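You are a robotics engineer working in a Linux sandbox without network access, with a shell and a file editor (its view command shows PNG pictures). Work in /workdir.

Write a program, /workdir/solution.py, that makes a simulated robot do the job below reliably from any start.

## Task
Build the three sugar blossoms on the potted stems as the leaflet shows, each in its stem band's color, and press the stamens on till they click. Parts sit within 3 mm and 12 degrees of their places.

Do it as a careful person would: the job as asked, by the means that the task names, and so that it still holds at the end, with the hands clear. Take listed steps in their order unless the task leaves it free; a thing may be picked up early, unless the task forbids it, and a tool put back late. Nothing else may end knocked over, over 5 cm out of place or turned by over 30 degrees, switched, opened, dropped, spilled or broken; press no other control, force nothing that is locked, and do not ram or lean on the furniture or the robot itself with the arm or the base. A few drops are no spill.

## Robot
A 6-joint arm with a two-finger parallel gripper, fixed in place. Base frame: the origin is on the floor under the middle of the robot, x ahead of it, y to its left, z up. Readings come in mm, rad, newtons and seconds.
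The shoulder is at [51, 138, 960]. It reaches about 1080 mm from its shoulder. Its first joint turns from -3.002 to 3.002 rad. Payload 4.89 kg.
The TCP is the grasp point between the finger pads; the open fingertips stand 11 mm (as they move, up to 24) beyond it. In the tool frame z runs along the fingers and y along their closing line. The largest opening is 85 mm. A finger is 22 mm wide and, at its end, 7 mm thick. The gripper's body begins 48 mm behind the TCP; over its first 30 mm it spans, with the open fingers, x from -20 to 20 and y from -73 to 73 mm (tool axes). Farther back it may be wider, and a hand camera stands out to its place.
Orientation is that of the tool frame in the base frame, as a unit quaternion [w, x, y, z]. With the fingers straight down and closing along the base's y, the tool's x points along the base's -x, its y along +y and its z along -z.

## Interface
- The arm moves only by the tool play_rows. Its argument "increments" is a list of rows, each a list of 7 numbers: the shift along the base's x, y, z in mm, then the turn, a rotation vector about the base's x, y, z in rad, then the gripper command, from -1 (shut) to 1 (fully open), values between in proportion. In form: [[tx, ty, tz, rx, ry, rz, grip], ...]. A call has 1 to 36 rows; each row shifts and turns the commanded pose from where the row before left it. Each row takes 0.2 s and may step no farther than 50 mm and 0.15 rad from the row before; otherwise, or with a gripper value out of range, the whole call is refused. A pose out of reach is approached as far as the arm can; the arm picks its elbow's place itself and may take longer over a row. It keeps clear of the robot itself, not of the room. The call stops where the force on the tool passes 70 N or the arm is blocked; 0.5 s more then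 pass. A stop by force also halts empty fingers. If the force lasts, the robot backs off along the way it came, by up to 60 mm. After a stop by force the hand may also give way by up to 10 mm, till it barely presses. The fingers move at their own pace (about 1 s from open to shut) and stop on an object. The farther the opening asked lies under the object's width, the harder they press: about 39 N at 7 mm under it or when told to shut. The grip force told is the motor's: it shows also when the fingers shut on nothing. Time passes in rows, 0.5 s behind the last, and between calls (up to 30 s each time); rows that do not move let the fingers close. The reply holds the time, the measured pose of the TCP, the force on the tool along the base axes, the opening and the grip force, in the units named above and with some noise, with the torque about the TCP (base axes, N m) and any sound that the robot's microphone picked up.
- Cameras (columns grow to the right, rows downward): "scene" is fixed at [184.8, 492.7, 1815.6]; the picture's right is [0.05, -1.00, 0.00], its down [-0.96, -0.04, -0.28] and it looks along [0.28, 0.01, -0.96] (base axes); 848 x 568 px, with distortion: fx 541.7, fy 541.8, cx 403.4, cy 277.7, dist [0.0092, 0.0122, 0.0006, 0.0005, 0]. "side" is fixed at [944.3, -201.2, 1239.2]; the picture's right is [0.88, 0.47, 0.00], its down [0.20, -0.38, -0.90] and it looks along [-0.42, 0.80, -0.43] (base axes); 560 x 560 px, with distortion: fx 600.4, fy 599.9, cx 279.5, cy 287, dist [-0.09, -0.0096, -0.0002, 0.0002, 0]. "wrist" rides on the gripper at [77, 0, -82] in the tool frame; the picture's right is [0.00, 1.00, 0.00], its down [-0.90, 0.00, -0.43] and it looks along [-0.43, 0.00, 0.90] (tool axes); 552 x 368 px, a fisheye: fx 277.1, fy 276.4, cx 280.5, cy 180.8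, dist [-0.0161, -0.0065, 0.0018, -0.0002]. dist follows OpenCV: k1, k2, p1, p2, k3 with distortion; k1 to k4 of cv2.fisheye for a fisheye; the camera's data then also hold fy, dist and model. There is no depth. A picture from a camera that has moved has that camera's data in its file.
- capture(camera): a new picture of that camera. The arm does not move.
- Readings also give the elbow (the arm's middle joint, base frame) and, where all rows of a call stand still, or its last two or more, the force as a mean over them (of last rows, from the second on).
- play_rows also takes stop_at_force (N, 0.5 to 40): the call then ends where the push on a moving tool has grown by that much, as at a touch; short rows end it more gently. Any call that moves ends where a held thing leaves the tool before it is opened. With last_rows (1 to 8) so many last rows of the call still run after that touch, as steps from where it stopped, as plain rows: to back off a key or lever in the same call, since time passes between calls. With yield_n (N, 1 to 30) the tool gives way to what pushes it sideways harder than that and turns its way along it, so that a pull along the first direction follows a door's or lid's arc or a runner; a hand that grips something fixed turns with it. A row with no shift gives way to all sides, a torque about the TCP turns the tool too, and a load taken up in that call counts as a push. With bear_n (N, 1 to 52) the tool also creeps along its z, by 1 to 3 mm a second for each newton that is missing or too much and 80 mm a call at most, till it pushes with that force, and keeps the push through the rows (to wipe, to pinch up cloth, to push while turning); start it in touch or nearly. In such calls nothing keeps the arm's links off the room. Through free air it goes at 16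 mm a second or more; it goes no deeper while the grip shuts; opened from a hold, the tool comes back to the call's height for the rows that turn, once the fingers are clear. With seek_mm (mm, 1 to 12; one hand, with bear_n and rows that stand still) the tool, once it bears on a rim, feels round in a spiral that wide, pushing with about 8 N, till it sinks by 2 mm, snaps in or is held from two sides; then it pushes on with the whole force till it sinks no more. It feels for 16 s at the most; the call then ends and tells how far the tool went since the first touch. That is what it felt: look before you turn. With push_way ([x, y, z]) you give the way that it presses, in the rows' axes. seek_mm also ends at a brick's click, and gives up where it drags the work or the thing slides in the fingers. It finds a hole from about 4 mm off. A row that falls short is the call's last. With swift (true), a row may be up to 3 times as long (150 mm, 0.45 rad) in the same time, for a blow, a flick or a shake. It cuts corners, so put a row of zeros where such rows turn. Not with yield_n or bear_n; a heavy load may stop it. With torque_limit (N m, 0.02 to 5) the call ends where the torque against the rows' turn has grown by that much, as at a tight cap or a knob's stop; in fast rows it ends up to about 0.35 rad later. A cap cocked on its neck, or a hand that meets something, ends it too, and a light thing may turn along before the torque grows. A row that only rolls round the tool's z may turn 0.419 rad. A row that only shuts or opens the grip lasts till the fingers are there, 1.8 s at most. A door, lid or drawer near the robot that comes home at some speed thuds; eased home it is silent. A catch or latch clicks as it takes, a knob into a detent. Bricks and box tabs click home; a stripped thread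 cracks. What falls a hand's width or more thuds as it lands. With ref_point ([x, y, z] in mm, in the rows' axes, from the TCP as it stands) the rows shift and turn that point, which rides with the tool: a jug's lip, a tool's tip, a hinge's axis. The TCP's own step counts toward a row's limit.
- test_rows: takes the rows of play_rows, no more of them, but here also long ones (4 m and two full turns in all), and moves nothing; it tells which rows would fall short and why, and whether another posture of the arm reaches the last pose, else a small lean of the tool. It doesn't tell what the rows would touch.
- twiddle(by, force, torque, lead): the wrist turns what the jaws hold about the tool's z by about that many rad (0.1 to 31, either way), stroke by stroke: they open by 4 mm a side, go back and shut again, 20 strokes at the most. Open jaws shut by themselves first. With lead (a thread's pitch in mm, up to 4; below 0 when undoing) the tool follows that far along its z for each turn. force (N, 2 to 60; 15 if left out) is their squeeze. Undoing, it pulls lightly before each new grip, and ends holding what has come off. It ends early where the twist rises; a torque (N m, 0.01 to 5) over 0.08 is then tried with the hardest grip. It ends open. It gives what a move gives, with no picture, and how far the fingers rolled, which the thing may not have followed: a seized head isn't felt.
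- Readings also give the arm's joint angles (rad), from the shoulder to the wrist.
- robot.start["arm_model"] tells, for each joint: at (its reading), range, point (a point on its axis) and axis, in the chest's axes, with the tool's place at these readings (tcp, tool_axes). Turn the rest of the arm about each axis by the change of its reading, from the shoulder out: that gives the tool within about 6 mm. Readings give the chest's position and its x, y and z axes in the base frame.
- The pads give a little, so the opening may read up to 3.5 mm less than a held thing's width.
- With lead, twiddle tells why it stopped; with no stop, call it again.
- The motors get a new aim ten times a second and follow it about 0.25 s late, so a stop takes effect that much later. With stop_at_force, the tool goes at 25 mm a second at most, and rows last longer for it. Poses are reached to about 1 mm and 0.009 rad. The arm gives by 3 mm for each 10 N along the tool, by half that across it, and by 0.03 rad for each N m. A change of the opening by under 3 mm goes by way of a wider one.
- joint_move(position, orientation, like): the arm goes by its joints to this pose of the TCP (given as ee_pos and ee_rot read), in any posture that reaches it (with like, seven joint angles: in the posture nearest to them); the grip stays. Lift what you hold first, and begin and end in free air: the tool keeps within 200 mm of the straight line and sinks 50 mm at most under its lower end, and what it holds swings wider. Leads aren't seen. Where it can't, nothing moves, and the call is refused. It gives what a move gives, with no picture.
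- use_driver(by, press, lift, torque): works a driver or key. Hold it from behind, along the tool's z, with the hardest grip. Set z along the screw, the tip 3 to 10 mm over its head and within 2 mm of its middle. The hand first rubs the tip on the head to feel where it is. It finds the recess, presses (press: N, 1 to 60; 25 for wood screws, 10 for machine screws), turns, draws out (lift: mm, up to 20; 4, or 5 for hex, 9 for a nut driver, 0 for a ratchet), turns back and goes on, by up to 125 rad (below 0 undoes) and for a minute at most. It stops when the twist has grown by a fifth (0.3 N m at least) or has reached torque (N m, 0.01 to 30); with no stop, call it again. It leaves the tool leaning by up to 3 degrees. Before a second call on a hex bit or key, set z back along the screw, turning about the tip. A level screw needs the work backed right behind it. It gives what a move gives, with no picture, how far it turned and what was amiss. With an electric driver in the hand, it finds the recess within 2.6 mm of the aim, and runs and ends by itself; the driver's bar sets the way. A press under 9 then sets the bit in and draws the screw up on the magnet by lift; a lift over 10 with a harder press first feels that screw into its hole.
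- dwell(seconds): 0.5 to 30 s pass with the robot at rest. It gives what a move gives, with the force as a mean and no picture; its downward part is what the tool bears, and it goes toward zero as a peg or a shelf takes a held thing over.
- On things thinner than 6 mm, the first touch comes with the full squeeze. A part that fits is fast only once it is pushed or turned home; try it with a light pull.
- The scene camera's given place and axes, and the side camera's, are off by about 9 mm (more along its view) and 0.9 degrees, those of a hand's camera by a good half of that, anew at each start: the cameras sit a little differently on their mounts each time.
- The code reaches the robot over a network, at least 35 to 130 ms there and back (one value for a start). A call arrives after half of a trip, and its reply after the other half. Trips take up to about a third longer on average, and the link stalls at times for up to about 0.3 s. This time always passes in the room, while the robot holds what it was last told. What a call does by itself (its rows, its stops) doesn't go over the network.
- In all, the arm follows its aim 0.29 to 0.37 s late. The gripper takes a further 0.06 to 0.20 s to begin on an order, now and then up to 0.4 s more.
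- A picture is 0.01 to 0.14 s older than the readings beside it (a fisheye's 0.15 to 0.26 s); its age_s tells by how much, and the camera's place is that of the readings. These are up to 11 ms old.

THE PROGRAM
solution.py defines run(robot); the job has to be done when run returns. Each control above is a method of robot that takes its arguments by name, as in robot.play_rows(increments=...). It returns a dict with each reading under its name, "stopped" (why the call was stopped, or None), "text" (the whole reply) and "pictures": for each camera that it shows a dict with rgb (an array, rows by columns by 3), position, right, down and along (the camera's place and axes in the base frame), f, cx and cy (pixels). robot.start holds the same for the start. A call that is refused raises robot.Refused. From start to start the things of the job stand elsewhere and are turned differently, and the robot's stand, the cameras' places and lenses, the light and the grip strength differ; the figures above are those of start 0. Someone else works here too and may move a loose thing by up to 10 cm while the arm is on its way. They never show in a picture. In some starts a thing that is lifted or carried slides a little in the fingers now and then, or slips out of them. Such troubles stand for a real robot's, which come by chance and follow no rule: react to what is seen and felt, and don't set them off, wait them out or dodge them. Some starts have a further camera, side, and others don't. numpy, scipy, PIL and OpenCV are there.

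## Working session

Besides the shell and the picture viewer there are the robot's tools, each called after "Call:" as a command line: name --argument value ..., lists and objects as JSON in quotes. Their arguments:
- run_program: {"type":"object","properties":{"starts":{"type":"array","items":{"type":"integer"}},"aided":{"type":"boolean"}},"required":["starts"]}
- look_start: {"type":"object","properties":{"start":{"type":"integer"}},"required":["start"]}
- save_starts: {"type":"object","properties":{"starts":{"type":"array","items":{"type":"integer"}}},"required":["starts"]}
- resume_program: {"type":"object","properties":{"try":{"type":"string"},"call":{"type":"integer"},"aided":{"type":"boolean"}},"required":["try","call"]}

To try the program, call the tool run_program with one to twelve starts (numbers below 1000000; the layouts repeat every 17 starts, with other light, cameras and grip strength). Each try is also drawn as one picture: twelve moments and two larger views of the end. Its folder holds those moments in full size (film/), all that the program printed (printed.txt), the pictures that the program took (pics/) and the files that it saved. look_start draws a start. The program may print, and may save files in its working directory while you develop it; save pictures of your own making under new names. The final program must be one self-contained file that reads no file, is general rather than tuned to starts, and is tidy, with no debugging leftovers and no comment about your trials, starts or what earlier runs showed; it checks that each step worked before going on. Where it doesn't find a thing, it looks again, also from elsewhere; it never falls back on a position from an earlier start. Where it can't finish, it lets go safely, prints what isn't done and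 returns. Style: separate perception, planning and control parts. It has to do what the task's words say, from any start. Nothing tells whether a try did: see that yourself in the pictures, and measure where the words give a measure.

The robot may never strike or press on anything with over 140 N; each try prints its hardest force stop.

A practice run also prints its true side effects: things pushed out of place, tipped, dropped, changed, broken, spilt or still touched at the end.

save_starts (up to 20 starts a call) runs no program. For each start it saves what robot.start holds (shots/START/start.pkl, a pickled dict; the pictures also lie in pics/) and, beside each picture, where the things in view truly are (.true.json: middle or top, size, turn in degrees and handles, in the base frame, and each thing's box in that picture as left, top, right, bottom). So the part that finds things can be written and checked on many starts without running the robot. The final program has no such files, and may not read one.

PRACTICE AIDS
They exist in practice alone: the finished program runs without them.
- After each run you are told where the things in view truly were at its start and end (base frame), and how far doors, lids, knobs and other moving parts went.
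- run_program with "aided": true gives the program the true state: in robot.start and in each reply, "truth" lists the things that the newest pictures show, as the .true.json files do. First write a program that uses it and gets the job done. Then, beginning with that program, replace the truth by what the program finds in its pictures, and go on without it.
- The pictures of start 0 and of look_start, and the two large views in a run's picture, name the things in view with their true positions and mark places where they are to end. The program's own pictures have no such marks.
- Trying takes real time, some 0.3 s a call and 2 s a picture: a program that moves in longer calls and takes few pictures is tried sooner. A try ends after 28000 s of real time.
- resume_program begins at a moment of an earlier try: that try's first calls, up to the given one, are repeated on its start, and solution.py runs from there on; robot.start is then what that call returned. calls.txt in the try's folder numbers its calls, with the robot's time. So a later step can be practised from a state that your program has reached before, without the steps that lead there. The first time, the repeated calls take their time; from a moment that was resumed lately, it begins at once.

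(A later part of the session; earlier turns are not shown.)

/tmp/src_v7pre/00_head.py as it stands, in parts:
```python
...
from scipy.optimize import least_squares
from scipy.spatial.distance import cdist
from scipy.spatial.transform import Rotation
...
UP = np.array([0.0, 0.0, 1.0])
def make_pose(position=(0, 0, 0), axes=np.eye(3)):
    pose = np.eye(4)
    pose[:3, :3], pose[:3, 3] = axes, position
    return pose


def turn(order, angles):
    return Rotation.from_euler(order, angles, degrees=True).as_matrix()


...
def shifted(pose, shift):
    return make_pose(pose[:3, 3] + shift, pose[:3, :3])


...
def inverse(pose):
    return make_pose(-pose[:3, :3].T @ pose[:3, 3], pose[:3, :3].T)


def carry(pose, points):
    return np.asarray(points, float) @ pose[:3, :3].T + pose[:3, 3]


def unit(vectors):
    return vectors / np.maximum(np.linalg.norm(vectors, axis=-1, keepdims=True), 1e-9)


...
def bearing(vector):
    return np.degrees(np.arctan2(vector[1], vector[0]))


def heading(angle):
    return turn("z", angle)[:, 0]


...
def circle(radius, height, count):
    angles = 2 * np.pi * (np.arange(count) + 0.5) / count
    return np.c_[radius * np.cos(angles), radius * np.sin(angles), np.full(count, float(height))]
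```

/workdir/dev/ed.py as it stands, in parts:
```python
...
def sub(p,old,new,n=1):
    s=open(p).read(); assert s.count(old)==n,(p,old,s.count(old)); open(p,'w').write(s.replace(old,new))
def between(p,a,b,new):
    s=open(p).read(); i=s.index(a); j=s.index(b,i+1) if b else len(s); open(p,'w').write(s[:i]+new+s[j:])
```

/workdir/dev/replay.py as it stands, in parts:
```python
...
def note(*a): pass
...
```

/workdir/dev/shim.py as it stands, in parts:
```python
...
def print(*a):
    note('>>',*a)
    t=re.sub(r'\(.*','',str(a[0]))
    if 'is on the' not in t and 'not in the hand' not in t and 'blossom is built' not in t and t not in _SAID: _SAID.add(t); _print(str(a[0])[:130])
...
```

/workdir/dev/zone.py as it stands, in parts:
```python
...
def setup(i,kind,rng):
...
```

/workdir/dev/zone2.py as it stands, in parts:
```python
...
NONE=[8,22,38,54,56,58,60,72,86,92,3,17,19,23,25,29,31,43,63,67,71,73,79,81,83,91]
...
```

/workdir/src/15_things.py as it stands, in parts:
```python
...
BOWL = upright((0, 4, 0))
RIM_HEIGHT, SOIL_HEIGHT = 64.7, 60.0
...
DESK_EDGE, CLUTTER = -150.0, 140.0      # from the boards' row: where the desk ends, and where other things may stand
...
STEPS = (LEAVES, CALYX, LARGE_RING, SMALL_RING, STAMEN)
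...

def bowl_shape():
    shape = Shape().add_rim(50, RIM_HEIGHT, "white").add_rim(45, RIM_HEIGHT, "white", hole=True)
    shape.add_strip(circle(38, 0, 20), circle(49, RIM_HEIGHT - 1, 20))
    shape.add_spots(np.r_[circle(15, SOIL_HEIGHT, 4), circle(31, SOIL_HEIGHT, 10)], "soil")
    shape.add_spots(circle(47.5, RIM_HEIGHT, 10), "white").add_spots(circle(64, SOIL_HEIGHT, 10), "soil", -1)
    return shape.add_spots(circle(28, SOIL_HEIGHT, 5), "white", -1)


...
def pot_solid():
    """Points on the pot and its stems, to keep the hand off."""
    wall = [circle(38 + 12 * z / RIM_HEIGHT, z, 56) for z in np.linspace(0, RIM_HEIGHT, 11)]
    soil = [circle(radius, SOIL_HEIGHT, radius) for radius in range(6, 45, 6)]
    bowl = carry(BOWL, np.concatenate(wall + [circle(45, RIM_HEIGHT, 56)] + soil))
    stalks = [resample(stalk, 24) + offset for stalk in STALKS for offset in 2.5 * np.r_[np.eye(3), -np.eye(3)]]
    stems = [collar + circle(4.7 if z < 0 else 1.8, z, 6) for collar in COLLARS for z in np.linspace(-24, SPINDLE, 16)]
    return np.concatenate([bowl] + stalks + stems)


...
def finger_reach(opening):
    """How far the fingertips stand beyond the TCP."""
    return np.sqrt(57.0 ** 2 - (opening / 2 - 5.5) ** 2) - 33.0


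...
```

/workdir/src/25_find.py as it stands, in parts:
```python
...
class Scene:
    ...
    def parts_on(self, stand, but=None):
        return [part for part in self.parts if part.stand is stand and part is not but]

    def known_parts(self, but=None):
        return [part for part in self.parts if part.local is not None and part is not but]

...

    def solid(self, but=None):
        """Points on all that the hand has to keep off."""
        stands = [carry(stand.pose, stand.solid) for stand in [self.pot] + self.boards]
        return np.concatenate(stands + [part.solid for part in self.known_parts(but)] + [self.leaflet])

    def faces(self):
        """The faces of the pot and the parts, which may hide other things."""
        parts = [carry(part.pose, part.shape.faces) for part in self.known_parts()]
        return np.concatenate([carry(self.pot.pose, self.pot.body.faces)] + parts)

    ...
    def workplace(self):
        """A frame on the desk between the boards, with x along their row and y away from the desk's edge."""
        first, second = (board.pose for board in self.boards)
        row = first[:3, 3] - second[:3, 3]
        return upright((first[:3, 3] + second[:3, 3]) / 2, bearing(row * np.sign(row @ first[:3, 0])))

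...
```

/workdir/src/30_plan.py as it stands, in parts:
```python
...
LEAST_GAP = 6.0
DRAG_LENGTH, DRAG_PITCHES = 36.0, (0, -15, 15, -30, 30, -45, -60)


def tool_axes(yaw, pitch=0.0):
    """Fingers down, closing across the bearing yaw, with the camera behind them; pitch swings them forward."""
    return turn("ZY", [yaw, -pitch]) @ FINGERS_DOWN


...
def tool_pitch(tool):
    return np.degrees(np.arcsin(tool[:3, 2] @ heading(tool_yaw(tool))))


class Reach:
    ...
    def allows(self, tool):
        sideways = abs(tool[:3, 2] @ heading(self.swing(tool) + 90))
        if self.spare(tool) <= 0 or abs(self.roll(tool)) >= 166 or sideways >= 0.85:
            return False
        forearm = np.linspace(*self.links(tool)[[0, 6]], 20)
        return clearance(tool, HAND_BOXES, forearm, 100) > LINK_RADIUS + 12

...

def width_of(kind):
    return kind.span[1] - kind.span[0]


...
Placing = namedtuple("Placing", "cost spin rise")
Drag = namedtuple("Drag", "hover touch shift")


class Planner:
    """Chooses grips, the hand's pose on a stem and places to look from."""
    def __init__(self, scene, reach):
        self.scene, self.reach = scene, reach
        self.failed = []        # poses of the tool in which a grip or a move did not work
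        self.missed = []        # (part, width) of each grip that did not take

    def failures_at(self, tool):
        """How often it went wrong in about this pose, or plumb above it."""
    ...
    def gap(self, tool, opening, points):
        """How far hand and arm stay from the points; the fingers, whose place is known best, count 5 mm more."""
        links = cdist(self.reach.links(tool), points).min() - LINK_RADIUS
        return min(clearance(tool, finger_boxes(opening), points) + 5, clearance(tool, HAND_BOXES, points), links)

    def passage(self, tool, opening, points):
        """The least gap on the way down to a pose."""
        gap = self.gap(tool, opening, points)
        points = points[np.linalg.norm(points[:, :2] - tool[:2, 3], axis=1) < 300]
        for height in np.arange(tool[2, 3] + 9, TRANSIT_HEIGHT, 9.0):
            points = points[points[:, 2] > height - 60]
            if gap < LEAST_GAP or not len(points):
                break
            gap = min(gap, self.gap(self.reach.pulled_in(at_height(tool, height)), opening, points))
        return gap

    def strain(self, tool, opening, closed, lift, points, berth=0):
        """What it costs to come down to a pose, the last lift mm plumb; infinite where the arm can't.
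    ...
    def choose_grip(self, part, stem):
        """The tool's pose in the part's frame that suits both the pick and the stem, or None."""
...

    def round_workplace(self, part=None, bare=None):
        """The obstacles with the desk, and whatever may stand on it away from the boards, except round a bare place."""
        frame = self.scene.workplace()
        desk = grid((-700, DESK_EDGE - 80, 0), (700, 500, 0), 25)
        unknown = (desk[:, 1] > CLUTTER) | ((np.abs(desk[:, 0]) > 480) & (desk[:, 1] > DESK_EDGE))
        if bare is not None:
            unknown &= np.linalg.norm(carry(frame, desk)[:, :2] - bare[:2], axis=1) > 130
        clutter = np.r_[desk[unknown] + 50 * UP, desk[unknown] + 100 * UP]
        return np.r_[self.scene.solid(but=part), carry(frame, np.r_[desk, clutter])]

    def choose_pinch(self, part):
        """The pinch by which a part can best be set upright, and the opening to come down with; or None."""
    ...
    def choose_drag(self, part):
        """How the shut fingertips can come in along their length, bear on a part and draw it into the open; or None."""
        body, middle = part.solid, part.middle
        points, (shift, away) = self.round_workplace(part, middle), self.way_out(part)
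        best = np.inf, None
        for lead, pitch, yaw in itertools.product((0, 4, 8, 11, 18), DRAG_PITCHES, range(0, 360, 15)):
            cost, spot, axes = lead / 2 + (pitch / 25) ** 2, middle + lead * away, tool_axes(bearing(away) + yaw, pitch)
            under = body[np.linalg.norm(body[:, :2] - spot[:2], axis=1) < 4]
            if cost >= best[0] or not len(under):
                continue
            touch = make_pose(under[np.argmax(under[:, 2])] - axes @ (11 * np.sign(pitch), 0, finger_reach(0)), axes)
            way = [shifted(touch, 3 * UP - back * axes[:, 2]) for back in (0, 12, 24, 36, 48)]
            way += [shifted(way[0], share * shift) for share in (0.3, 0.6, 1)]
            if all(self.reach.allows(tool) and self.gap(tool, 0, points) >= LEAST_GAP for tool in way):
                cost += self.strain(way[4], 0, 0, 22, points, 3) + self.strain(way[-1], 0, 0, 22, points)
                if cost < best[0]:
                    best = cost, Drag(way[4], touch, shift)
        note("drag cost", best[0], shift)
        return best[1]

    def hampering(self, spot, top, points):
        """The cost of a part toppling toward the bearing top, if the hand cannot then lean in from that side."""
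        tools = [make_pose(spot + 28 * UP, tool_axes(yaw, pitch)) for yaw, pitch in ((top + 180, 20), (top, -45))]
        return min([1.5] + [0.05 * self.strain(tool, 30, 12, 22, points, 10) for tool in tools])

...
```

```bash
cd /workdir; cp -r src /tmp/src_v7; cat > /tmp/e1.py <<'E'
exec(open('/workdir/dev/ed.py').read())
between(F,'    def solid(self, but=None):','    def faces(self):','''    def solid_of(self, stand, but=None):
        return np.concatenate([carry(stand.pose, stand.solid)] + [part.solid for part in self.parts_on(stand, but)])

    def solid(self, but=None):
        """Points on all that the hand has to keep off, except for one part or one stand with its parts."""
        stands = [self.solid_of(stand, but) for stand in [self.pot] + self.boards if stand is not but]
        loose = [part.solid for part in self.known_parts(but) if part.stand is None]
        return np.concatenate(stands + loose + [self.leaflet])

''')
sub(T,'''def bowl_shape():
''','''def wall_radius(height):
    return 38 + 12 * height / RIM_HEIGHT


def bowl_shape():
''')
sub(T,'circle(38 + 12 * z / RIM_HEIGHT, z, 56)','circle(wall_radius(z), z, 56)')
sub(P,'''DRAG_LENGTH, DRAG_PITCHES = 36.0, (0, -15, 15, -30, 30, -45, -60)
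''','''DRAG_LENGTH, DRAG_PITCHES = 36.0, (0, -15, 15, -30, 30, -45, -60)
PUSH_OPENING, PUSH_PITCHES = 16.0, (30, -45, -30, 20, -60)
POT_PLAY, POT_ASIDE = 36.0, 70.0        # how far from its place the pot may be left, and how far it goes for a while
''')
sub(P,'''Drag = namedtuple("Drag", "hover touch shift")
''','''Stroke = namedtuple("Stroke", "hover touch shift")      # a drag or a push with the fingertips
''')
sub(P,'best = cost, Drag(way[4], touch, shift)','best = cost, Stroke(way[4], touch, shift)')
sub(P,'''        self.missed = []        # (part, width) of each grip that did not take
''','''        self.missed = []        # (part, width) of each grip that did not take
        self.pushed = np.zeros(3)       # how far the hand has pushed the pot from its place
''')
sub(P,'''    def round_workplace(self, part=None, bare=None):''','''    def round_workplace(self, but=None, bare=None):''')
sub(P,'''        return np.r_[self.scene.solid(but=part), carry(frame, np.r_[desk, clutter])]''','''        return np.r_[self.scene.solid(but), carry(frame, np.r_[desk, clutter])]''')
sub(P,'''def width_of(kind):
''','''def within(points, place, radius):
    return points[np.linalg.norm(points[:, :2] - place[:2], axis=1) < radius]


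def width_of(kind):
''')
sub(P,'''points = points[np.linalg.norm(points[:, :2] - tool[:2, 3], axis=1) < 300]''','''points = within(points, tool[:3, 3], 300)''')
sub(P,'''    def hampering(self''','''    def choose_push(self, shift, ahead=np.zeros(3)):
        """How the fingertips can push the pot by a shift, low on its wall; or None.

        ahead is where the pot will stand by then, seen from its present place.
        """
        pot, way = self.scene.pot, unit(shift)
        body, centre = self.scene.solid_of(pot) + ahead, (pot.pose @ BOWL)[:3, 3] + ahead
        things = np.r_[within(self.scene.solid(but=pot), centre + shift, 150), [centre - 1000 * UP]]
        if (not DESK_EDGE + 105 < carry(inverse(self.scene.workplace()), centre + shift)[1] < CLUTTER
                or any(KDTree(things).query(body + share * shift)[0].min() < 5 for share in (0.3, 0.65, 1))):
            return None
        others = self.round_workplace(pot, centre)
        points = np.r_[others, body]
        for height, pitch, back in itertools.product((26, 38), PUSH_PITCHES, (16, 40, 70)):
            axes = tool_axes(bearing(way * pitch), pitch)
            edge = axes @ (-11 * np.sign(pitch), 0, finger_reach(PUSH_OPENING))
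            touch = make_pose(centre - wall_radius(height) * way + height * UP - edge, axes)
            hover = shifted(touch, -back * way)
            stations = [(shifted(touch, -gone * way), points) for gone in np.arange(4, back, 12)]
            stations += [(shifted(touch, share * shift), others) for share in (0.3, 0.65, 1)]
            if (all(self.reach.allows(tool) and self.gap(tool, PUSH_OPENING, near) >= LEAST_GAP for tool, near in stations)
                    and self.strain(hover, PUSH_OPENING, PUSH_OPENING, 22, points, 3) < 30):
                return Stroke(hover, touch, shift)
        return None

    def choose_return(self, ahead=np.zeros(3)):
        """The push that brings the pot back to its place, or as near as there is room for; or None."""
        off = self.pushed + ahead
        shifts = (turn("z", angle) @ -off * np.cos(np.radians(angle)) for angle in (0, 12, -12, 24, -24))
        return next(filter(None, (self.choose_push(shift, ahead) for shift in shifts)), None)

    def access(self, part, points):
        """In how many ways the hand could be at a part."""
        points, count = within(points, part.middle, 420), 0
        for yaw, pitch in itertools.product(range(0, 360, 20), (0, 25, -25, -50)):
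            axes = tool_axes(yaw, pitch)
            tool = make_pose(part.middle + (8 + abs(pitch) / 6) * UP - finger_reach(20) * axes[:, 2], axes)
            count += self.reach.allows(tool) and self.gap(tool, 20, points) >= LEAST_GAP
        return count

    def choose_clearing(self, part):
        """The push of the pot that makes the most room round a part on the desk; or None."""
        pot = self.scene.pot
        others, body = self.round_workplace(pot, part.middle), self.scene.solid_of(pot)
        others = others[KDTree(part.solid).query(others)[0] > 0]
        best = self.access(part, np.r_[others, body]), None
        for distance, angle in itertools.product((POT_PLAY, POT_ASIDE), range(0, 360, 15)):
            shift = distance * heading(angle) - self.pushed
            push = np.linalg.norm(shift) > 15 and self.choose_push(shift)
            access = self.access(part, np.r_[others, body + shift]) if push else 0
            if access > best[0] and (distance <= POT_PLAY or self.choose_return(shift)):
                best = access, push
        note("clearing", best[0], best[1] and (best[1].shift, tool_pitch(best[1].touch)))
        return best[1]

    def hampering(self''')
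sub('/workdir/src/00_head.py','from scipy.spatial.distance import cdist','from scipy.spatial import KDTree\nfrom scipy.spatial.distance import cdist')
E
python /tmp/e1.py
cat > dev/zone3.py <<'E'
exec(open('/workdir/dev/zone2.py').read().split("if __name__=='__main__':\n  for n in NONE")[0])
for n in NONE[int(sys.argv[1])::2]:
    rng=np.random.default_rng(n); kind=STEPS[1:][n//2%4]; sc,Re,part=setup(n%17,kind,rng); P=Planner(sc,Re); W=sc.workplace(); t=time.time()
    push=P.choose_clearing(part); t=time.time()-t; s=None
    if push:
        sc.pot.pose=shifted(sc.pot.pose,push.shift); P.pushed=P.pushed+push.shift; s='drag' if P.choose_drag(part) else 'grip' if P.choose_grip(part,0) is not None else 'pinch' if P.choose_pinch(part) else None
    print(n,kind.name[:5],push and (np.round(W[:3,:3].T@push.shift)[:2],round(tool_pitch(push.touch))),s,'%.0fs'%t,flush=True)
E
(timeout 560 python dev/zone3.py 0 > /tmp/z0.txt 2>&1 &  timeout 560 python dev/zone3.py 1 > /tmp/z1.txt 2>&1; wait); cat /tmp/z0.txt /tmp/z1.txt | sed 's/array//g'
```

```text
8 calyx None None 2s
38 stame None None 3s
56 calyx None None 3s
60 small (([-26.,  25.]), 30) grip 3s
86 stame (([68., 17.]), 30) drag 6s
3 large (([-68.,  15.]), 30) drag 5s
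19 large None None 1s
25 calyx None None 1s
31 stame (([-36.,  -2.]), 30) drag 4s
63 stame (([-31.,  18.]), 30) drag 4s
71 stame (([70.,  3.]), 30) drag 6s
79 stame (([-36.,   4.]), -60) pinch 3s
83 large (([-33.,  14.]), 30) drag 2s
22 stame None None 3s
54 stame (([70.,  3.]), 30) drag 6s
58 large None None 2s
72 calyx (([-35.,   7.]), -45) drag 5s
92 small (([-70.,  -5.]), 30) drag 5s
17 calyx (([-68., -18.]), 30) None 5s
23 stame (([-67.,  20.]), 30) drag 7s
29 small None None 2s
43 large (([-35.,   9.]), 30) drag 4s
67 large (([-36.,   3.]), -45) drag 4s
73 calyx (([11., 34.]), 30) drag 3s
81 calyx (([24., 27.]), 30) drag 2s
91 large (([-68., -16.]), 30) drag 4s
```

```bash
cd /workdir; ls; wc -l src/*.py; cat src/30_plan.py
```

```text
dev
pics
runs
shots
solution.py
src
start0
    89 src/00_head.py
   121 src/10_shape.py
   153 src/15_things.py
   246 src/20_view.py
   349 src/25_find.py
   109 src/27_loose.py
   491 src/30_plan.py
   185 src/40_arm.py
   530 src/50_job.py
  2273 total

# ======================================================================================
# Planning
# ======================================================================================

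FINGERS_DOWN = np.diag([-1.0, 1.0, -1.0])
TRANSIT_HEIGHT = DESK_HEIGHT + 258      # hand and load pass over the finished blossoms
FULL_OPENING = 85.0
RELEASE_PLAY = 6.0
LINK_RADIUS = 60.0
LEAST_GAP = 6.0
DRAG_LENGTH, DRAG_PITCHES = 36.0, (0, -15, 15, -30, 30, -45, -60)
PUSH_OPENING, PUSH_PITCHES = 16.0, (30, -45, -30, 20, -60)
POT_PLAY, POT_ASIDE = 36.0, 70.0        # how far from its place the pot may be left, and how far it goes for a while


def tool_axes(yaw, pitch=0.0):
    """Fingers down, closing across the bearing yaw, with the camera behind them; pitch swings them forward."""
    return turn("ZY", [yaw, -pitch]) @ FINGERS_DOWN


def tool_yaw(tool):
    return bearing(tool[:3, 1]) - 90


def tool_pitch(tool):
    return np.degrees(np.arcsin(tool[:3, 2] @ heading(tool_yaw(tool))))


class Reach:
    """What the arm can reach in its present posture, from the joints' description."""

    def __init__(self, start):
        model, chest = start["arm_model"], np.array(start["chest position"], float)
        points, across = np.array(model["point"], float), np.array(model["axis"][1], float)
        self.shoulder = chest + points[0]
        self.upper_arm = np.linalg.norm(np.cross(points[3] - points[0], across))
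        self.forearm = np.linalg.norm(np.cross(points[4] - points[3], across))
        self.offset = (points[5] - points[0]) @ across
        tool_z = np.array(model["tool_axes"], float)[2]
        self.wrist = np.linalg.norm(np.cross(points[6] - points[5], tool_z))
        self.hand = (np.array(model["tcp"]) - points[5]) @ tool_z

    def wrist_joints(self, tool):
        """The first joint's angle, and the places of the three wrist joints relative to the shoulder."""
        last = tool[:3, 3] - self.hand * tool[:3, 2] - self.shoulder
        swing = bearing(last) - np.degrees(np.arcsin(min(self.offset / np.hypot(*last[:2]), 1)))
        across = heading(swing + 90)
        middle = last - self.wrist * unit(np.cross(tool[:3, 2], across))
        return swing, np.array([middle - self.offset * across, middle, last])

    def swing(self, tool):
        return self.wrist_joints(tool)[0]

    def spare(self, tool):
        """How much farther the arm could stretch."""
        return self.upper_arm + self.forearm - 6 - np.linalg.norm(self.wrist_joints(tool)[1][0])

    def roll(self, tool):
        """The last joint's angle."""
        return bearing(np.cross(heading(self.swing(tool) + 90), tool[:3, 2]) @ tool[:3, :3])

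    def allows(self, tool):
        sideways = abs(tool[:3, 2] @ heading(self.swing(tool) + 90))
        if self.spare(tool) <= 0 or abs(self.roll(tool)) >= 166 or sideways >= 0.85:
            return False
        forearm = np.linspace(*self.links(tool)[[0, 6]], 20)
        return clearance(tool, HAND_BOXES, forearm, 100) > LINK_RADIUS + 12

    def links(self, tool):
        """Points along the middle of wrist and forearm."""
        swing, joints = self.wrist_joints(tool)
        stretch = np.linalg.norm(joints[0])
        along = (stretch ** 2 + self.upper_arm ** 2 - self.forearm ** 2) / (2 * stretch)
        bend = np.sqrt(max(self.upper_arm ** 2 - along ** 2, 0))
        elbow = along * unit(joints[0]) + bend * np.cross(unit(joints[0]), heading(swing + 90))
        return self.shoulder + np.r_[np.linspace(elbow, joints[0], 7), np.linspace(joints[0], joints[1], 3), joints[2:]]

    def pulled_in(self, tool):
        """The pose, drawn toward the robot as far as it takes to reach it."""
        for _ in range(8):
            if self.spare(tool) > -0.3:
                break
            tool = shifted(tool, self.spare(tool) * heading(self.swing(tool)))
        return tool

    def path(self, start, end, step):
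        """Poses on the straight way, pulled into reach, turning so that the last joint keeps off its stops."""
        yaws = [self.swing(tool) + self.roll(tool) for tool in (start, end)]
        first, last = (make_pose(tool[:3, 3], turn("z", -yaw) @ tool[:3, :3]) for tool, yaw in zip((start, end), yaws))
        twist = twist_between(first, last)
        swing = np.radians(abs(yaws[1] - yaws[0])) + np.linalg.norm(twist[3:])
        count = int(max(np.linalg.norm(twist[:3]) / step, swing / 0.13)) + 1
        poses = []
        for share in np.arange(1, count + 1) / count:
            pose = twisted(first, share * twist)
            pose[:3, :3] = turn("z", yaws[0] + share * (yaws[1] - yaws[0])) @ pose[:3, :3]
            poses.append(self.pulled_in(pose))
        return poses


def at_height(pose, height):
    return shifted(pose, (height - pose[2, 3]) * UP)


def travel_height(tool):
    """A hand that leans far over has its wrist low, and has to go higher."""
    return TRANSIT_HEIGHT + 3 * max(130 - tilt_of(tool), 0)


def clearance(tool, boxes, points, most=30):
    """The least distance between boxes on the tool and points in the room, or most if that is less."""
    local = carry(inverse(tool), points)
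    near = np.all((local > boxes[:, 0].min(axis=0) - most) & (local < boxes[:, 1].max(axis=0) + most), axis=1)
    local = local[near, None]
    outside = np.maximum(np.maximum(boxes[:, 0] - local, local - boxes[:, 1]), 0)
    return np.sqrt(np.min(np.sum(outside ** 2, axis=-1), initial=most ** 2))


def within(points, place, radius):
    return points[np.linalg.norm(points[:, :2] - place[:2], axis=1) < radius]


def width_of(kind):
    return kind.span[1] - kind.span[0]


def approach_opening(kind):
    return min(width_of(kind) + 12, FULL_OPENING)


def lift_off(kind):
    """How far a seated part has to rise to be clear of the spindle."""
    return SPINDLE - kind.seat + 2


def grip_on(kind, spin, flip, pitch, lean, depth):
    """The tool's pose in the part's frame, for one of the grips that its symmetry allows.

    pitch turns the hand about the line between the pads, lean tips that line.
    """
    depth += abs(np.sin(np.radians(lean))) * width_of(kind) / 2 + abs(np.sin(np.radians(pitch))) * min(depth / 2, 6)
    touch = make_pose((0, sum(kind.span) / 2, kind.level), turn("x", lean) @ tool_axes(flip, pitch))
    return upright((0, 0, 0), spin) @ touch @ make_pose((0, 0, depth - finger_reach(width_of(kind))))


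def grip_styles(kind):
    """Ways to hold a part, as (cost, flip, pitch, lean, depth), the plainest first."""
    pitches = [0] + [way * pitch for pitch in (6, 12, 18, 24, 30, 36) for way in (1, -1)]
    depths = [kind.depth] + [depth for depth in (6.0, 3.5) if depth < kind.depth]
    leans = (0, 7, -7, 14, -14) if kind is LEAVES else (0,)
    ease = 9 if kind in (SMALL_RING, STAMEN) else 13
    return sorted(((pitch / ease) ** 2 + (lean / 5) ** 2 + 0.7 * (kind.depth - depth), flip, pitch, lean, depth)
                  for flip, pitch, lean, depth in itertools.product((0, 180), pitches, leans, depths))


def extents(values, chosen):
    """The least and the greatest of the values that each row chooses."""
    return np.where(chosen, values, 99).min(axis=1), np.where(chosen, values, -99).max(axis=1)


def pinches(part):
    """Ways to nip a part that lies anyhow, with the line between the pads level. The fingertips may touch down."""
    body = carry(part.pose, part_solid(part.kind, round(radius_of(part.kind) / 12, 1)))
    middle, floor = part.middle, body[:, 2].min()
    levels = np.arange(-2.5, middle[2] - floor + 8, 2)
    offsets, heights = np.array(list(itertools.product(np.arange(-12, 13, 2.4), levels))).T
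    for yaw, pitch in itertools.product(bearing(part.pose[:3, 2]) + np.arange(0, 360, 12), range(-60, 31, 10)):
        axes = tool_axes(yaw, pitch)
        x, y, z = ((body - middle) @ axes).T
        depths = (floor + heights + 11 * abs(axes[2, 0]) - middle[2] - offsets * axes[2, 0]) / axes[2, 2]
        tips = np.c_[offsets, np.zeros(len(offsets)), depths]
        inside = np.minimum(11 - np.abs(x - tips[:, :1]), tips[:, 2:] - z)
        (low, high), (far_low, far_high) = extents(y, inside > 2), extents(y, inside > -2)
        for index in np.flatnonzero((low < -2) & (high > 2) & (far_high - high + low - far_low < 1.5)):
            width = high[index] - low[index]
            touches = [(inside[index] > 2) & (np.abs(y - side[index]) < 0.8) for side in (low, high)]
            left, right = (np.c_[x, z][touch] for touch in touches)
            skew = cdist(left, right).min() / width + np.linalg.norm(left.mean(axis=0) - right.mean(axis=0)) / width / 2
            if width < FULL_OPENING - 8 and skew < 0.45:
                place = tips[index] + (0, (low[index] + high[index]) / 2, -finger_reach(width))
                overlap = min(inside[index, touch].max() for touch in touches)
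                cost = (2 * skew + abs(axes[:, 1] @ part.pose[:3, 2]) + 0.3 * max(5 - overlap, 0)
                        + 0.35 * max(-heights[index], 0))
                yield Pinch(cost, make_pose(middle + axes @ place, axes), width)


def box_corners(boxes):
    return boxes[:, list(itertools.product((0, 1), repeat=3)), range(3)].reshape(-1, 3)


LAY_PITCHES = np.arange(-84, 31, 6)
LAY_UPS = np.array([tool_axes(0, pitch)[2] for pitch in LAY_PITCHES]).T


def layings(kind, held, width):
    """For each of LAY_PITCHES: how badly a held part would land on the desk, and the TCP's height for that."""
    part, fingers, hand = (-np.min(points @ LAY_UPS, axis=0) for points in (
        carry(held, part_solid(kind)), box_corners(finger_boxes(width)), box_corners(HAND_BOXES)))
    heights = np.maximum.reduce([part + 0.5, fingers + 1.5, hand + LEAST_GAP + 1])
    tilts = np.degrees(np.arccos(np.clip(held[:3, 2] @ LAY_UPS, -1, 1)))
    toppling = 3 + 2 * np.tanh((tilts - kind.righting) / 14) + np.tanh((tilts - kind.overturning) / 7)
    return toppling + tilts / 50 + (heights - part) / 15 + (LAY_PITCHES / 100) ** 2, DESK_HEIGHT + heights


Pinch = namedtuple("Pinch", "cost tool width")
Placing = namedtuple("Placing", "cost spin rise")
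Stroke = namedtuple("Stroke", "hover touch shift")      # a drag or a push with the fingertips


class Planner:
    """Chooses grips, the hand's pose on a stem and places to look from."""

    def __init__(self, scene, reach):
        self.scene, self.reach = scene, reach
        self.failed = []        # poses of the tool in which a grip or a move did not work
        self.missed = []        # (part, width) of each grip that did not take
        self.pushed = np.zeros(3)       # how far the hand has pushed the pot from its place

    def failures_at(self, tool):
        """How often it went wrong in about this pose, or plumb above it."""
        return sum(np.linalg.norm(twist_between(other, tool) * [1, 1, 0, 40, 40, 40]) < 14 for other in self.failed)

    def round_stem(self, part, stem):
        """The obstacles, without that stem's own blossom."""
        points = self.scene.solid(but=part)
        local = carry(inverse(self.scene.collar(stem)), points)
        return points[(np.linalg.norm(local[:, :2], axis=1) > 39) | (local[:, 2] < -30)]

    def round_part(self, part):
        """The obstacles, with the desk under the part."""
        below = np.r_[part.pose[:2, 3], DESK_HEIGHT]
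        desk = [grid(below - (size, size, 0), below + (size, size, 0), size / 10) for size in (70, 220)]
        return np.concatenate([self.scene.solid(but=part)] + desk)

    def gap(self, tool, opening, points):
        """How far hand and arm stay from the points; the fingers, whose place is known best, count 5 mm more."""
        links = cdist(self.reach.links(tool), points).min() - LINK_RADIUS
        return min(clearance(tool, finger_boxes(opening), points) + 5, clearance(tool, HAND_BOXES, points), links)

    def passage(self, tool, opening, points):
        """The least gap on the way down to a pose."""
        gap = self.gap(tool, opening, points)
        points = within(points, tool[:3, 3], 300)
        for height in np.arange(tool[2, 3] + 9, TRANSIT_HEIGHT, 9.0):
            points = points[points[:, 2] > height - 60]
            if gap < LEAST_GAP or not len(points):
                break
            gap = min(gap, self.gap(self.reach.pulled_in(at_height(tool, height)), opening, points))
        return gap

    def strain(self, tool, opening, closed, lift, points, berth=0):
        """What it costs to come down to a pose, the last lift mm plumb; infinite where the arm can't.

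        berth is the further distance to keep from tall things.
        """
        if not (self.reach.allows(tool) and self.reach.allows(shifted(tool, lift * UP))):
            return np.inf
        gap = self.gap(tool, closed, points)
        if gap >= LEAST_GAP:
            gap = min(gap, self.passage(tool, opening, points))
        if gap >= LEAST_GAP and berth:
            gap = min(gap, self.passage(tool, opening, points[points[:, 2] > DESK_HEIGHT + 48]) - berth)
        outward = abs(wrap(tool_yaw(tool) - bearing(tool[:3, 3] - self.reach.shoulder)))
        stretch = max(25 - self.reach.spare(shifted(tool, lift * UP)), 0)
        cost = (outward / 70) ** 2 + (max(16 - gap, 0) / 5) ** 2 + (stretch / 20) ** 2 + 30 * self.failures_at(tool)
        return cost if gap >= LEAST_GAP else np.inf

    def placing(self, part, stem, held, points):
        """The cheapest way to put a held part on its stem: its spin, and from how high it slides down by itself."""
        kind, width = part.kind, width_of(part.kind)
        rises, spins = np.arange(0, max(lift_off(kind) - 9, 1), 13), np.arange(0, 359, kind.period)
        best = Placing(np.inf, 0, 0)
        for rise, spin in itertools.product(rises, spins):
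            if rise / 2.5 < best.cost:
                tool = self.scene.seat(kind, stem) @ upright(rise * UP, spin) @ inverse(held)
                cost = rise / 2.5 + self.strain(tool, width + RELEASE_PLAY, width, lift_off(kind) + 8 - rise, points)
                best = min(best, Placing(cost, spin, rise))
        return best

    def choose_grip(self, part, stem):
        """The tool's pose in the part's frame that suits both the pick and the stem, or None."""
        kind, seated = part.kind, part.stand is self.scene.pot
        here = self.round_stem(part, stem) if seated else self.round_part(part)
        there, lift = self.round_stem(part, stem), lift_off(kind) + 4 if seated else 22
        berth = 0 if part.stand else 3
        pose = part.pose if part.stand else shifted(part.pose, 1.5 * UP)        # fingertips may brush what it lies on
        best = np.inf, None
        for cost, *style in grip_styles(kind):
            if cost >= best[0]:
                break
            cost += self.placing(part, stem, inverse(grip_on(kind, 0, *style)), there).cost
            for spin in np.arange(0, 359, kind.period) if cost < best[0] else ():
                grip = grip_on(kind, spin, *style)
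                total = cost + self.strain(pose @ grip, approach_opening(kind), width_of(kind), lift, here, berth)
                if total < best[0]:
                    best = total, grip
        note("grip cost", best[0])
        return best[1]

    def choose_placing(self, part, stem, held):
        """As placing, and high enough for the fingers to open clear of the parts below; None if there is no way."""
        placing = self.placing(part, stem, held, self.round_stem(part, stem))
        if np.isinf(placing.cost):
            return None
        tool = self.scene.seat(part.kind, stem) @ upright((0, 0, 0), placing.spin) @ inverse(held)
        boxes = np.r_[finger_boxes(width_of(part.kind) + RELEASE_PLAY), finger_boxes(width_of(part.kind))]
        points = self.scene.solid(but=part)
        rise = next((rise for rise in np.arange(0.8, 8) if clearance(shifted(tool, rise * UP), boxes, points) > 1.2), 8)
        return placing._replace(rise=max(placing.rise, rise))

    def round_workplace(self, but=None, bare=None):
        """The obstacles with the desk, and whatever may stand on it away from the boards, except round a bare place."""
        frame = self.scene.workplace()
        desk = grid((-700, DESK_EDGE - 80, 0), (700, 500, 0), 25)
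        unknown = (desk[:, 1] > CLUTTER) | ((np.abs(desk[:, 0]) > 480) & (desk[:, 1] > DESK_EDGE))
        if bare is not None:
            unknown &= np.linalg.norm(carry(frame, desk)[:, :2] - bare[:2], axis=1) > 130
        clutter = np.r_[desk[unknown] + 50 * UP, desk[unknown] + 100 * UP]
        return np.r_[self.scene.solid(but), carry(frame, np.r_[desk, clutter])]

    def choose_pinch(self, part):
        """The pinch by which a part can best be set upright, and the opening to come down with; or None."""
        points, body = self.round_workplace(part, part.pose[:3, 3]), part.solid
        options = []
        for cost, tool, width in pinches(part):
            misses = sum(other is part and abs(tried - width) < 3 for other, tried in self.missed)
            landings, _ = layings(part.kind, inverse(tool) @ part.pose, width)
            options.append(Pinch(cost + misses + landings.min(), tool, width))
        best = np.inf, None
        for pinch in sorted(options, key=lambda pinch: pinch.cost):
            if pinch.cost >= best[0]:
                break
            x, y, z = carry(inverse(pinch.tool), (body + np.linspace(0, -30, 7)[:, None, None] * UP).reshape(-1, 3)).T
            passed = (np.abs(x) < 13) & (z < finger_reach(pinch.width) + 2)
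            opening = min(2 * np.abs(y[passed]).max() + 9, FULL_OPENING)
            total = pinch.cost + 0.1 * self.strain(shifted(pinch.tool, 3.5 * UP), opening, pinch.width, 22, points, 3)
            if total < best[0]:
                best = total, (pinch, opening)
        note("pinch cost", best[0], len(options))
        return best[1]

    def way_out(self, part):
        """The shift that brings a loose part into the open, and the direction away from what is nearest to it."""
        body, things = part.solid, self.scene.solid(but=part)
        edge = carry(self.scene.workplace(), grid((-700, DESK_EDGE + 40, 0), (700, DESK_EDGE + 40, 0), 10))
        heights = things[:, 2] - body[:, 2].min()
        walls, outline = np.r_[things[(heights > 2.5) & (heights < 60)], edge] * (1, 1, 0), body * (1, 1, 0)
        shift = max((DRAG_LENGTH * heading(angle) for angle in range(0, 360, 15)),
                    key=lambda shift: sum(cdist(outline + share * shift, walls).min() for share in (0.25, 0.5, 1)))
        offsets = outline.mean(axis=0) - walls
        return shift, unit(offsets[np.argmin(np.linalg.norm(offsets, axis=1))])

    def choose_drag(self, part):
        """How the shut fingertips can come in along their length, bear on a part and draw it into the open; or None."""
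        body, middle = part.solid, part.middle
        points, (shift, away) = self.round_workplace(part, middle), self.way_out(part)
        best = np.inf, None
        for lead, pitch, yaw in itertools.product((0, 4, 8, 11, 18), DRAG_PITCHES, range(0, 360, 15)):
            cost, spot, axes = lead / 2 + (pitch / 25) ** 2, middle + lead * away, tool_axes(bearing(away) + yaw, pitch)
            under = body[np.linalg.norm(body[:, :2] - spot[:2], axis=1) < 4]
            if cost >= best[0] or not len(under):
                continue
            touch = make_pose(under[np.argmax(under[:, 2])] - axes @ (11 * np.sign(pitch), 0, finger_reach(0)), axes)
            way = [shifted(touch, 3 * UP - back * axes[:, 2]) for back in (0, 12, 24, 36, 48)]
            way += [shifted(way[0], share * shift) for share in (0.3, 0.6, 1)]
            if all(self.reach.allows(tool) and self.gap(tool, 0, points) >= LEAST_GAP for tool in way):
                cost += self.strain(way[4], 0, 0, 22, points, 3) + self.strain(way[-1], 0, 0, 22, points)
                if cost < best[0]:
                    best = cost, Stroke(way[4], touch, shift)
        note("drag cost", best[0], shift)
        return best[1]

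    def choose_push(self, shift, ahead=np.zeros(3)):
        """How the fingertips can push the pot by a shift, low on its wall; or None.

        ahead is where the pot will stand by then, seen from its present place.
        """
        pot, way = self.scene.pot, unit(shift)
        body, centre = self.scene.solid_of(pot) + ahead, (pot.pose @ BOWL)[:3, 3] + ahead
        things = np.r_[within(self.scene.solid(but=pot), centre + shift, 150), [centre - 1000 * UP]]
        if (not DESK_EDGE + 105 < carry(inverse(self.scene.workplace()), centre + shift)[1] < CLUTTER
                or any(KDTree(things).query(body + share * shift)[0].min() < 5 for share in (0.3, 0.65, 1))):
            return None
        others = self.round_workplace(pot, centre)
        points = np.r_[others, body]
        for height, pitch, back in itertools.product((26, 38), PUSH_PITCHES, (16, 40, 70)):
            axes = tool_axes(bearing(way * pitch), pitch)
            edge = axes @ (-11 * np.sign(pitch), 0, finger_reach(PUSH_OPENING))
            touch = make_pose(centre - wall_radius(height) * way + height * UP - edge, axes)
            hover = shifted(touch, -back * way)
            stations = [(shifted(touch, -gone * way), points) for gone in np.arange(4, back, 12)]
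            stations += [(shifted(touch, share * shift), others) for share in (0.3, 0.65, 1)]
            if (all(self.reach.allows(tool) and self.gap(tool, PUSH_OPENING, near) >= LEAST_GAP for tool, near in stations)
                    and self.strain(hover, PUSH_OPENING, PUSH_OPENING, 22, points, 3) < 30):
                return Stroke(hover, touch, shift)
        return None

    def choose_return(self, ahead=np.zeros(3)):
        """The push that brings the pot back to its place, or as near as there is room for; or None."""
        off = self.pushed + ahead
        shifts = (turn("z", angle) @ -off * np.cos(np.radians(angle)) for angle in (0, 12, -12, 24, -24))
        return next(filter(None, (self.choose_push(shift, ahead) for shift in shifts)), None)

    def access(self, part, points):
        """In how many ways the hand could be at a part."""
        points, count = within(points, part.middle, 420), 0
        for yaw, pitch in itertools.product(range(0, 360, 20), (0, 25, -25, -50)):
            axes = tool_axes(yaw, pitch)
            tool = make_pose(part.middle + (8 + abs(pitch) / 6) * UP - finger_reach(20) * axes[:, 2], axes)
            count += self.reach.allows(tool) and self.gap(tool, 20, points) >= LEAST_GAP
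        return count

    def choose_clearing(self, part):
        """The push of the pot that makes the most room round a part on the desk; or None."""
        pot = self.scene.pot
        others, body = self.round_workplace(pot, part.middle), self.scene.solid_of(pot)
        others = others[KDTree(part.solid).query(others)[0] > 0]
        best = self.access(part, np.r_[others, body]), None
        for distance, angle in itertools.product((POT_PLAY, POT_ASIDE), range(0, 360, 15)):
            shift = distance * heading(angle) - self.pushed
            push = np.linalg.norm(shift) > 15 and self.choose_push(shift)
            access = self.access(part, np.r_[others, body + shift]) if push else 0
            if access > best[0] and (distance <= POT_PLAY or self.choose_return(shift)):
                best = access, push
        note("clearing", best[0], best[1] and (best[1].shift, tool_pitch(best[1].touch)))
        return best[1]

    def hampering(self, spot, top, points):
        """The cost of a part toppling toward the bearing top, if the hand cannot then lean in from that side."""
        tools = [make_pose(spot + 28 * UP, tool_axes(yaw, pitch)) for yaw, pitch in ((top + 180, 20), (top, -45))]
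        return min([1.5] + [0.05 * self.strain(tool, 30, 12, 22, points, 10) for tool in tools])

    def choose_laying(self, part, held, width):
        """The tool's pose for standing a held part on the bare desk between the boards, or None."""
        kind, points = part.kind, self.round_workplace(part)
        spots = carry(self.scene.workplace(), grid((-140, -50, 0), (140, 40, 0), 20))
        taken = np.vstack([self.scene.solid(but=part)] + [tool[:3, 3] for tool in self.failed])
        room = np.min(cdist(spots[:, :2], taken[:, :2]) * np.where(taken[:, 2] < DESK_HEIGHT + 10, 1.6, 1), axis=1)
        hampering = functools.cache(lambda index, top: self.hampering(spots[index], top, points))
        best = np.inf, None
        for cost, height, pitch in sorted(zip(*layings(kind, held, width), LAY_PITCHES)):
            for index, yaw in itertools.product(np.argsort(-room)[:6], range(0, 360, 15)):
                total, axes = cost + max(75 - room[index], 0) / 40, tool_axes(yaw, pitch)
                tool = at_height(make_pose(spots[index] - axes @ carry(held, middle_of(kind)), axes), height)
                if total < best[0] and kind.righting < tilt_of(tool @ held) < kind.overturning:
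                    total += hampering(index, 15 * round(bearing((tool @ held)[:3, 2]) / 15))
                if total < best[0]:
                    total += 0.05 * self.strain(tool, width + 12, width, 22, points, 10)
                if total < best[0]:
                    best = total, tool
        note("laying cost", best[0])
        return best[1]

    def viewpoint(self, camera, targets, yaw, side, pitches):
        """A pose of the tool, high enough to travel, whose camera sees the targets from side mm across its bearing."""
        best = -np.inf, None
        middle, points = targets.mean(axis=0), self.scene.solid()
        choices = itertools.product(pitches, (10, -15, 35, -50), (side, 1.35 * side))
        for rank, (pitch, ahead, across) in enumerate(choices):
            place = middle + ahead * heading(yaw) + across * heading(yaw + 90)
            tool = self.reach.pulled_in(make_pose((*place[:2], TRANSIT_HEIGHT), tool_axes(yaw, pitch)))
            roll = self.reach.roll(tool)
            if abs(roll) > 160:
                tool = self.reach.pulled_in(make_pose(tool[:3, 3], tool_axes(yaw - 20 * np.sign(roll), pitch)))
            worth = (10 * camera.sees(carry(inverse(tool), targets)).mean() - 0.04 * rank
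                     - np.linalg.norm(tool[:2, 3] - place[:2]) / 40)
            if worth > best[0]:
                worth -= 10 * max(18 - self.gap(tool, FULL_OPENING, points), 0)
            if worth > best[0]:
                best = worth, tool
        return best[1]

    def close_up(self, mount, target, yaw):
        """A pose of the tool low over a target, about at this yaw, whose camera sees it; or None."""
        points, faces, marks = self.round_workplace(), self.scene.faces(), target + circle(10, 8, 7)
        options = []
        for rise, aside, pitch in itertools.product((65, 95, 130, 170), (0, -25, 25), (0, 12, 24, 36)):
            place = target + rise * UP - (rise - 45) * np.radians(pitch) * heading(yaw + aside)
            tool = make_pose(place, tool_axes(yaw + aside, pitch))
            seen = unobstructed((tool @ mount)[:3, 3], marks, faces, 25).mean()
            if seen > 0.4 and self.reach.allows(tool) and not self.failures_at(tool):
                options.append((rise + abs(aside) + pitch / 2 - 150 * seen, tool))
        options.sort(key=lambda option: option[0])
        return next((tool for _, tool in options if self.passage(tool, FULL_OPENING, points) > 20), None)

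    def overview(self, mount, target, yaw, pitch, distance):
        """A pose of the tool, high enough to travel, whose camera faces the target."""
        camera = make_pose(axes=tool_axes(yaw, pitch)) @ mount
        back = max(distance, (TRANSIT_HEIGHT + camera[2, 3] - target[2]) / max(-camera[2, 2], 0.3))
        return self.reach.pulled_in(make_pose(target - back * camera[:3, 2] - camera[:3, 3], tool_axes(yaw, pitch)))
```

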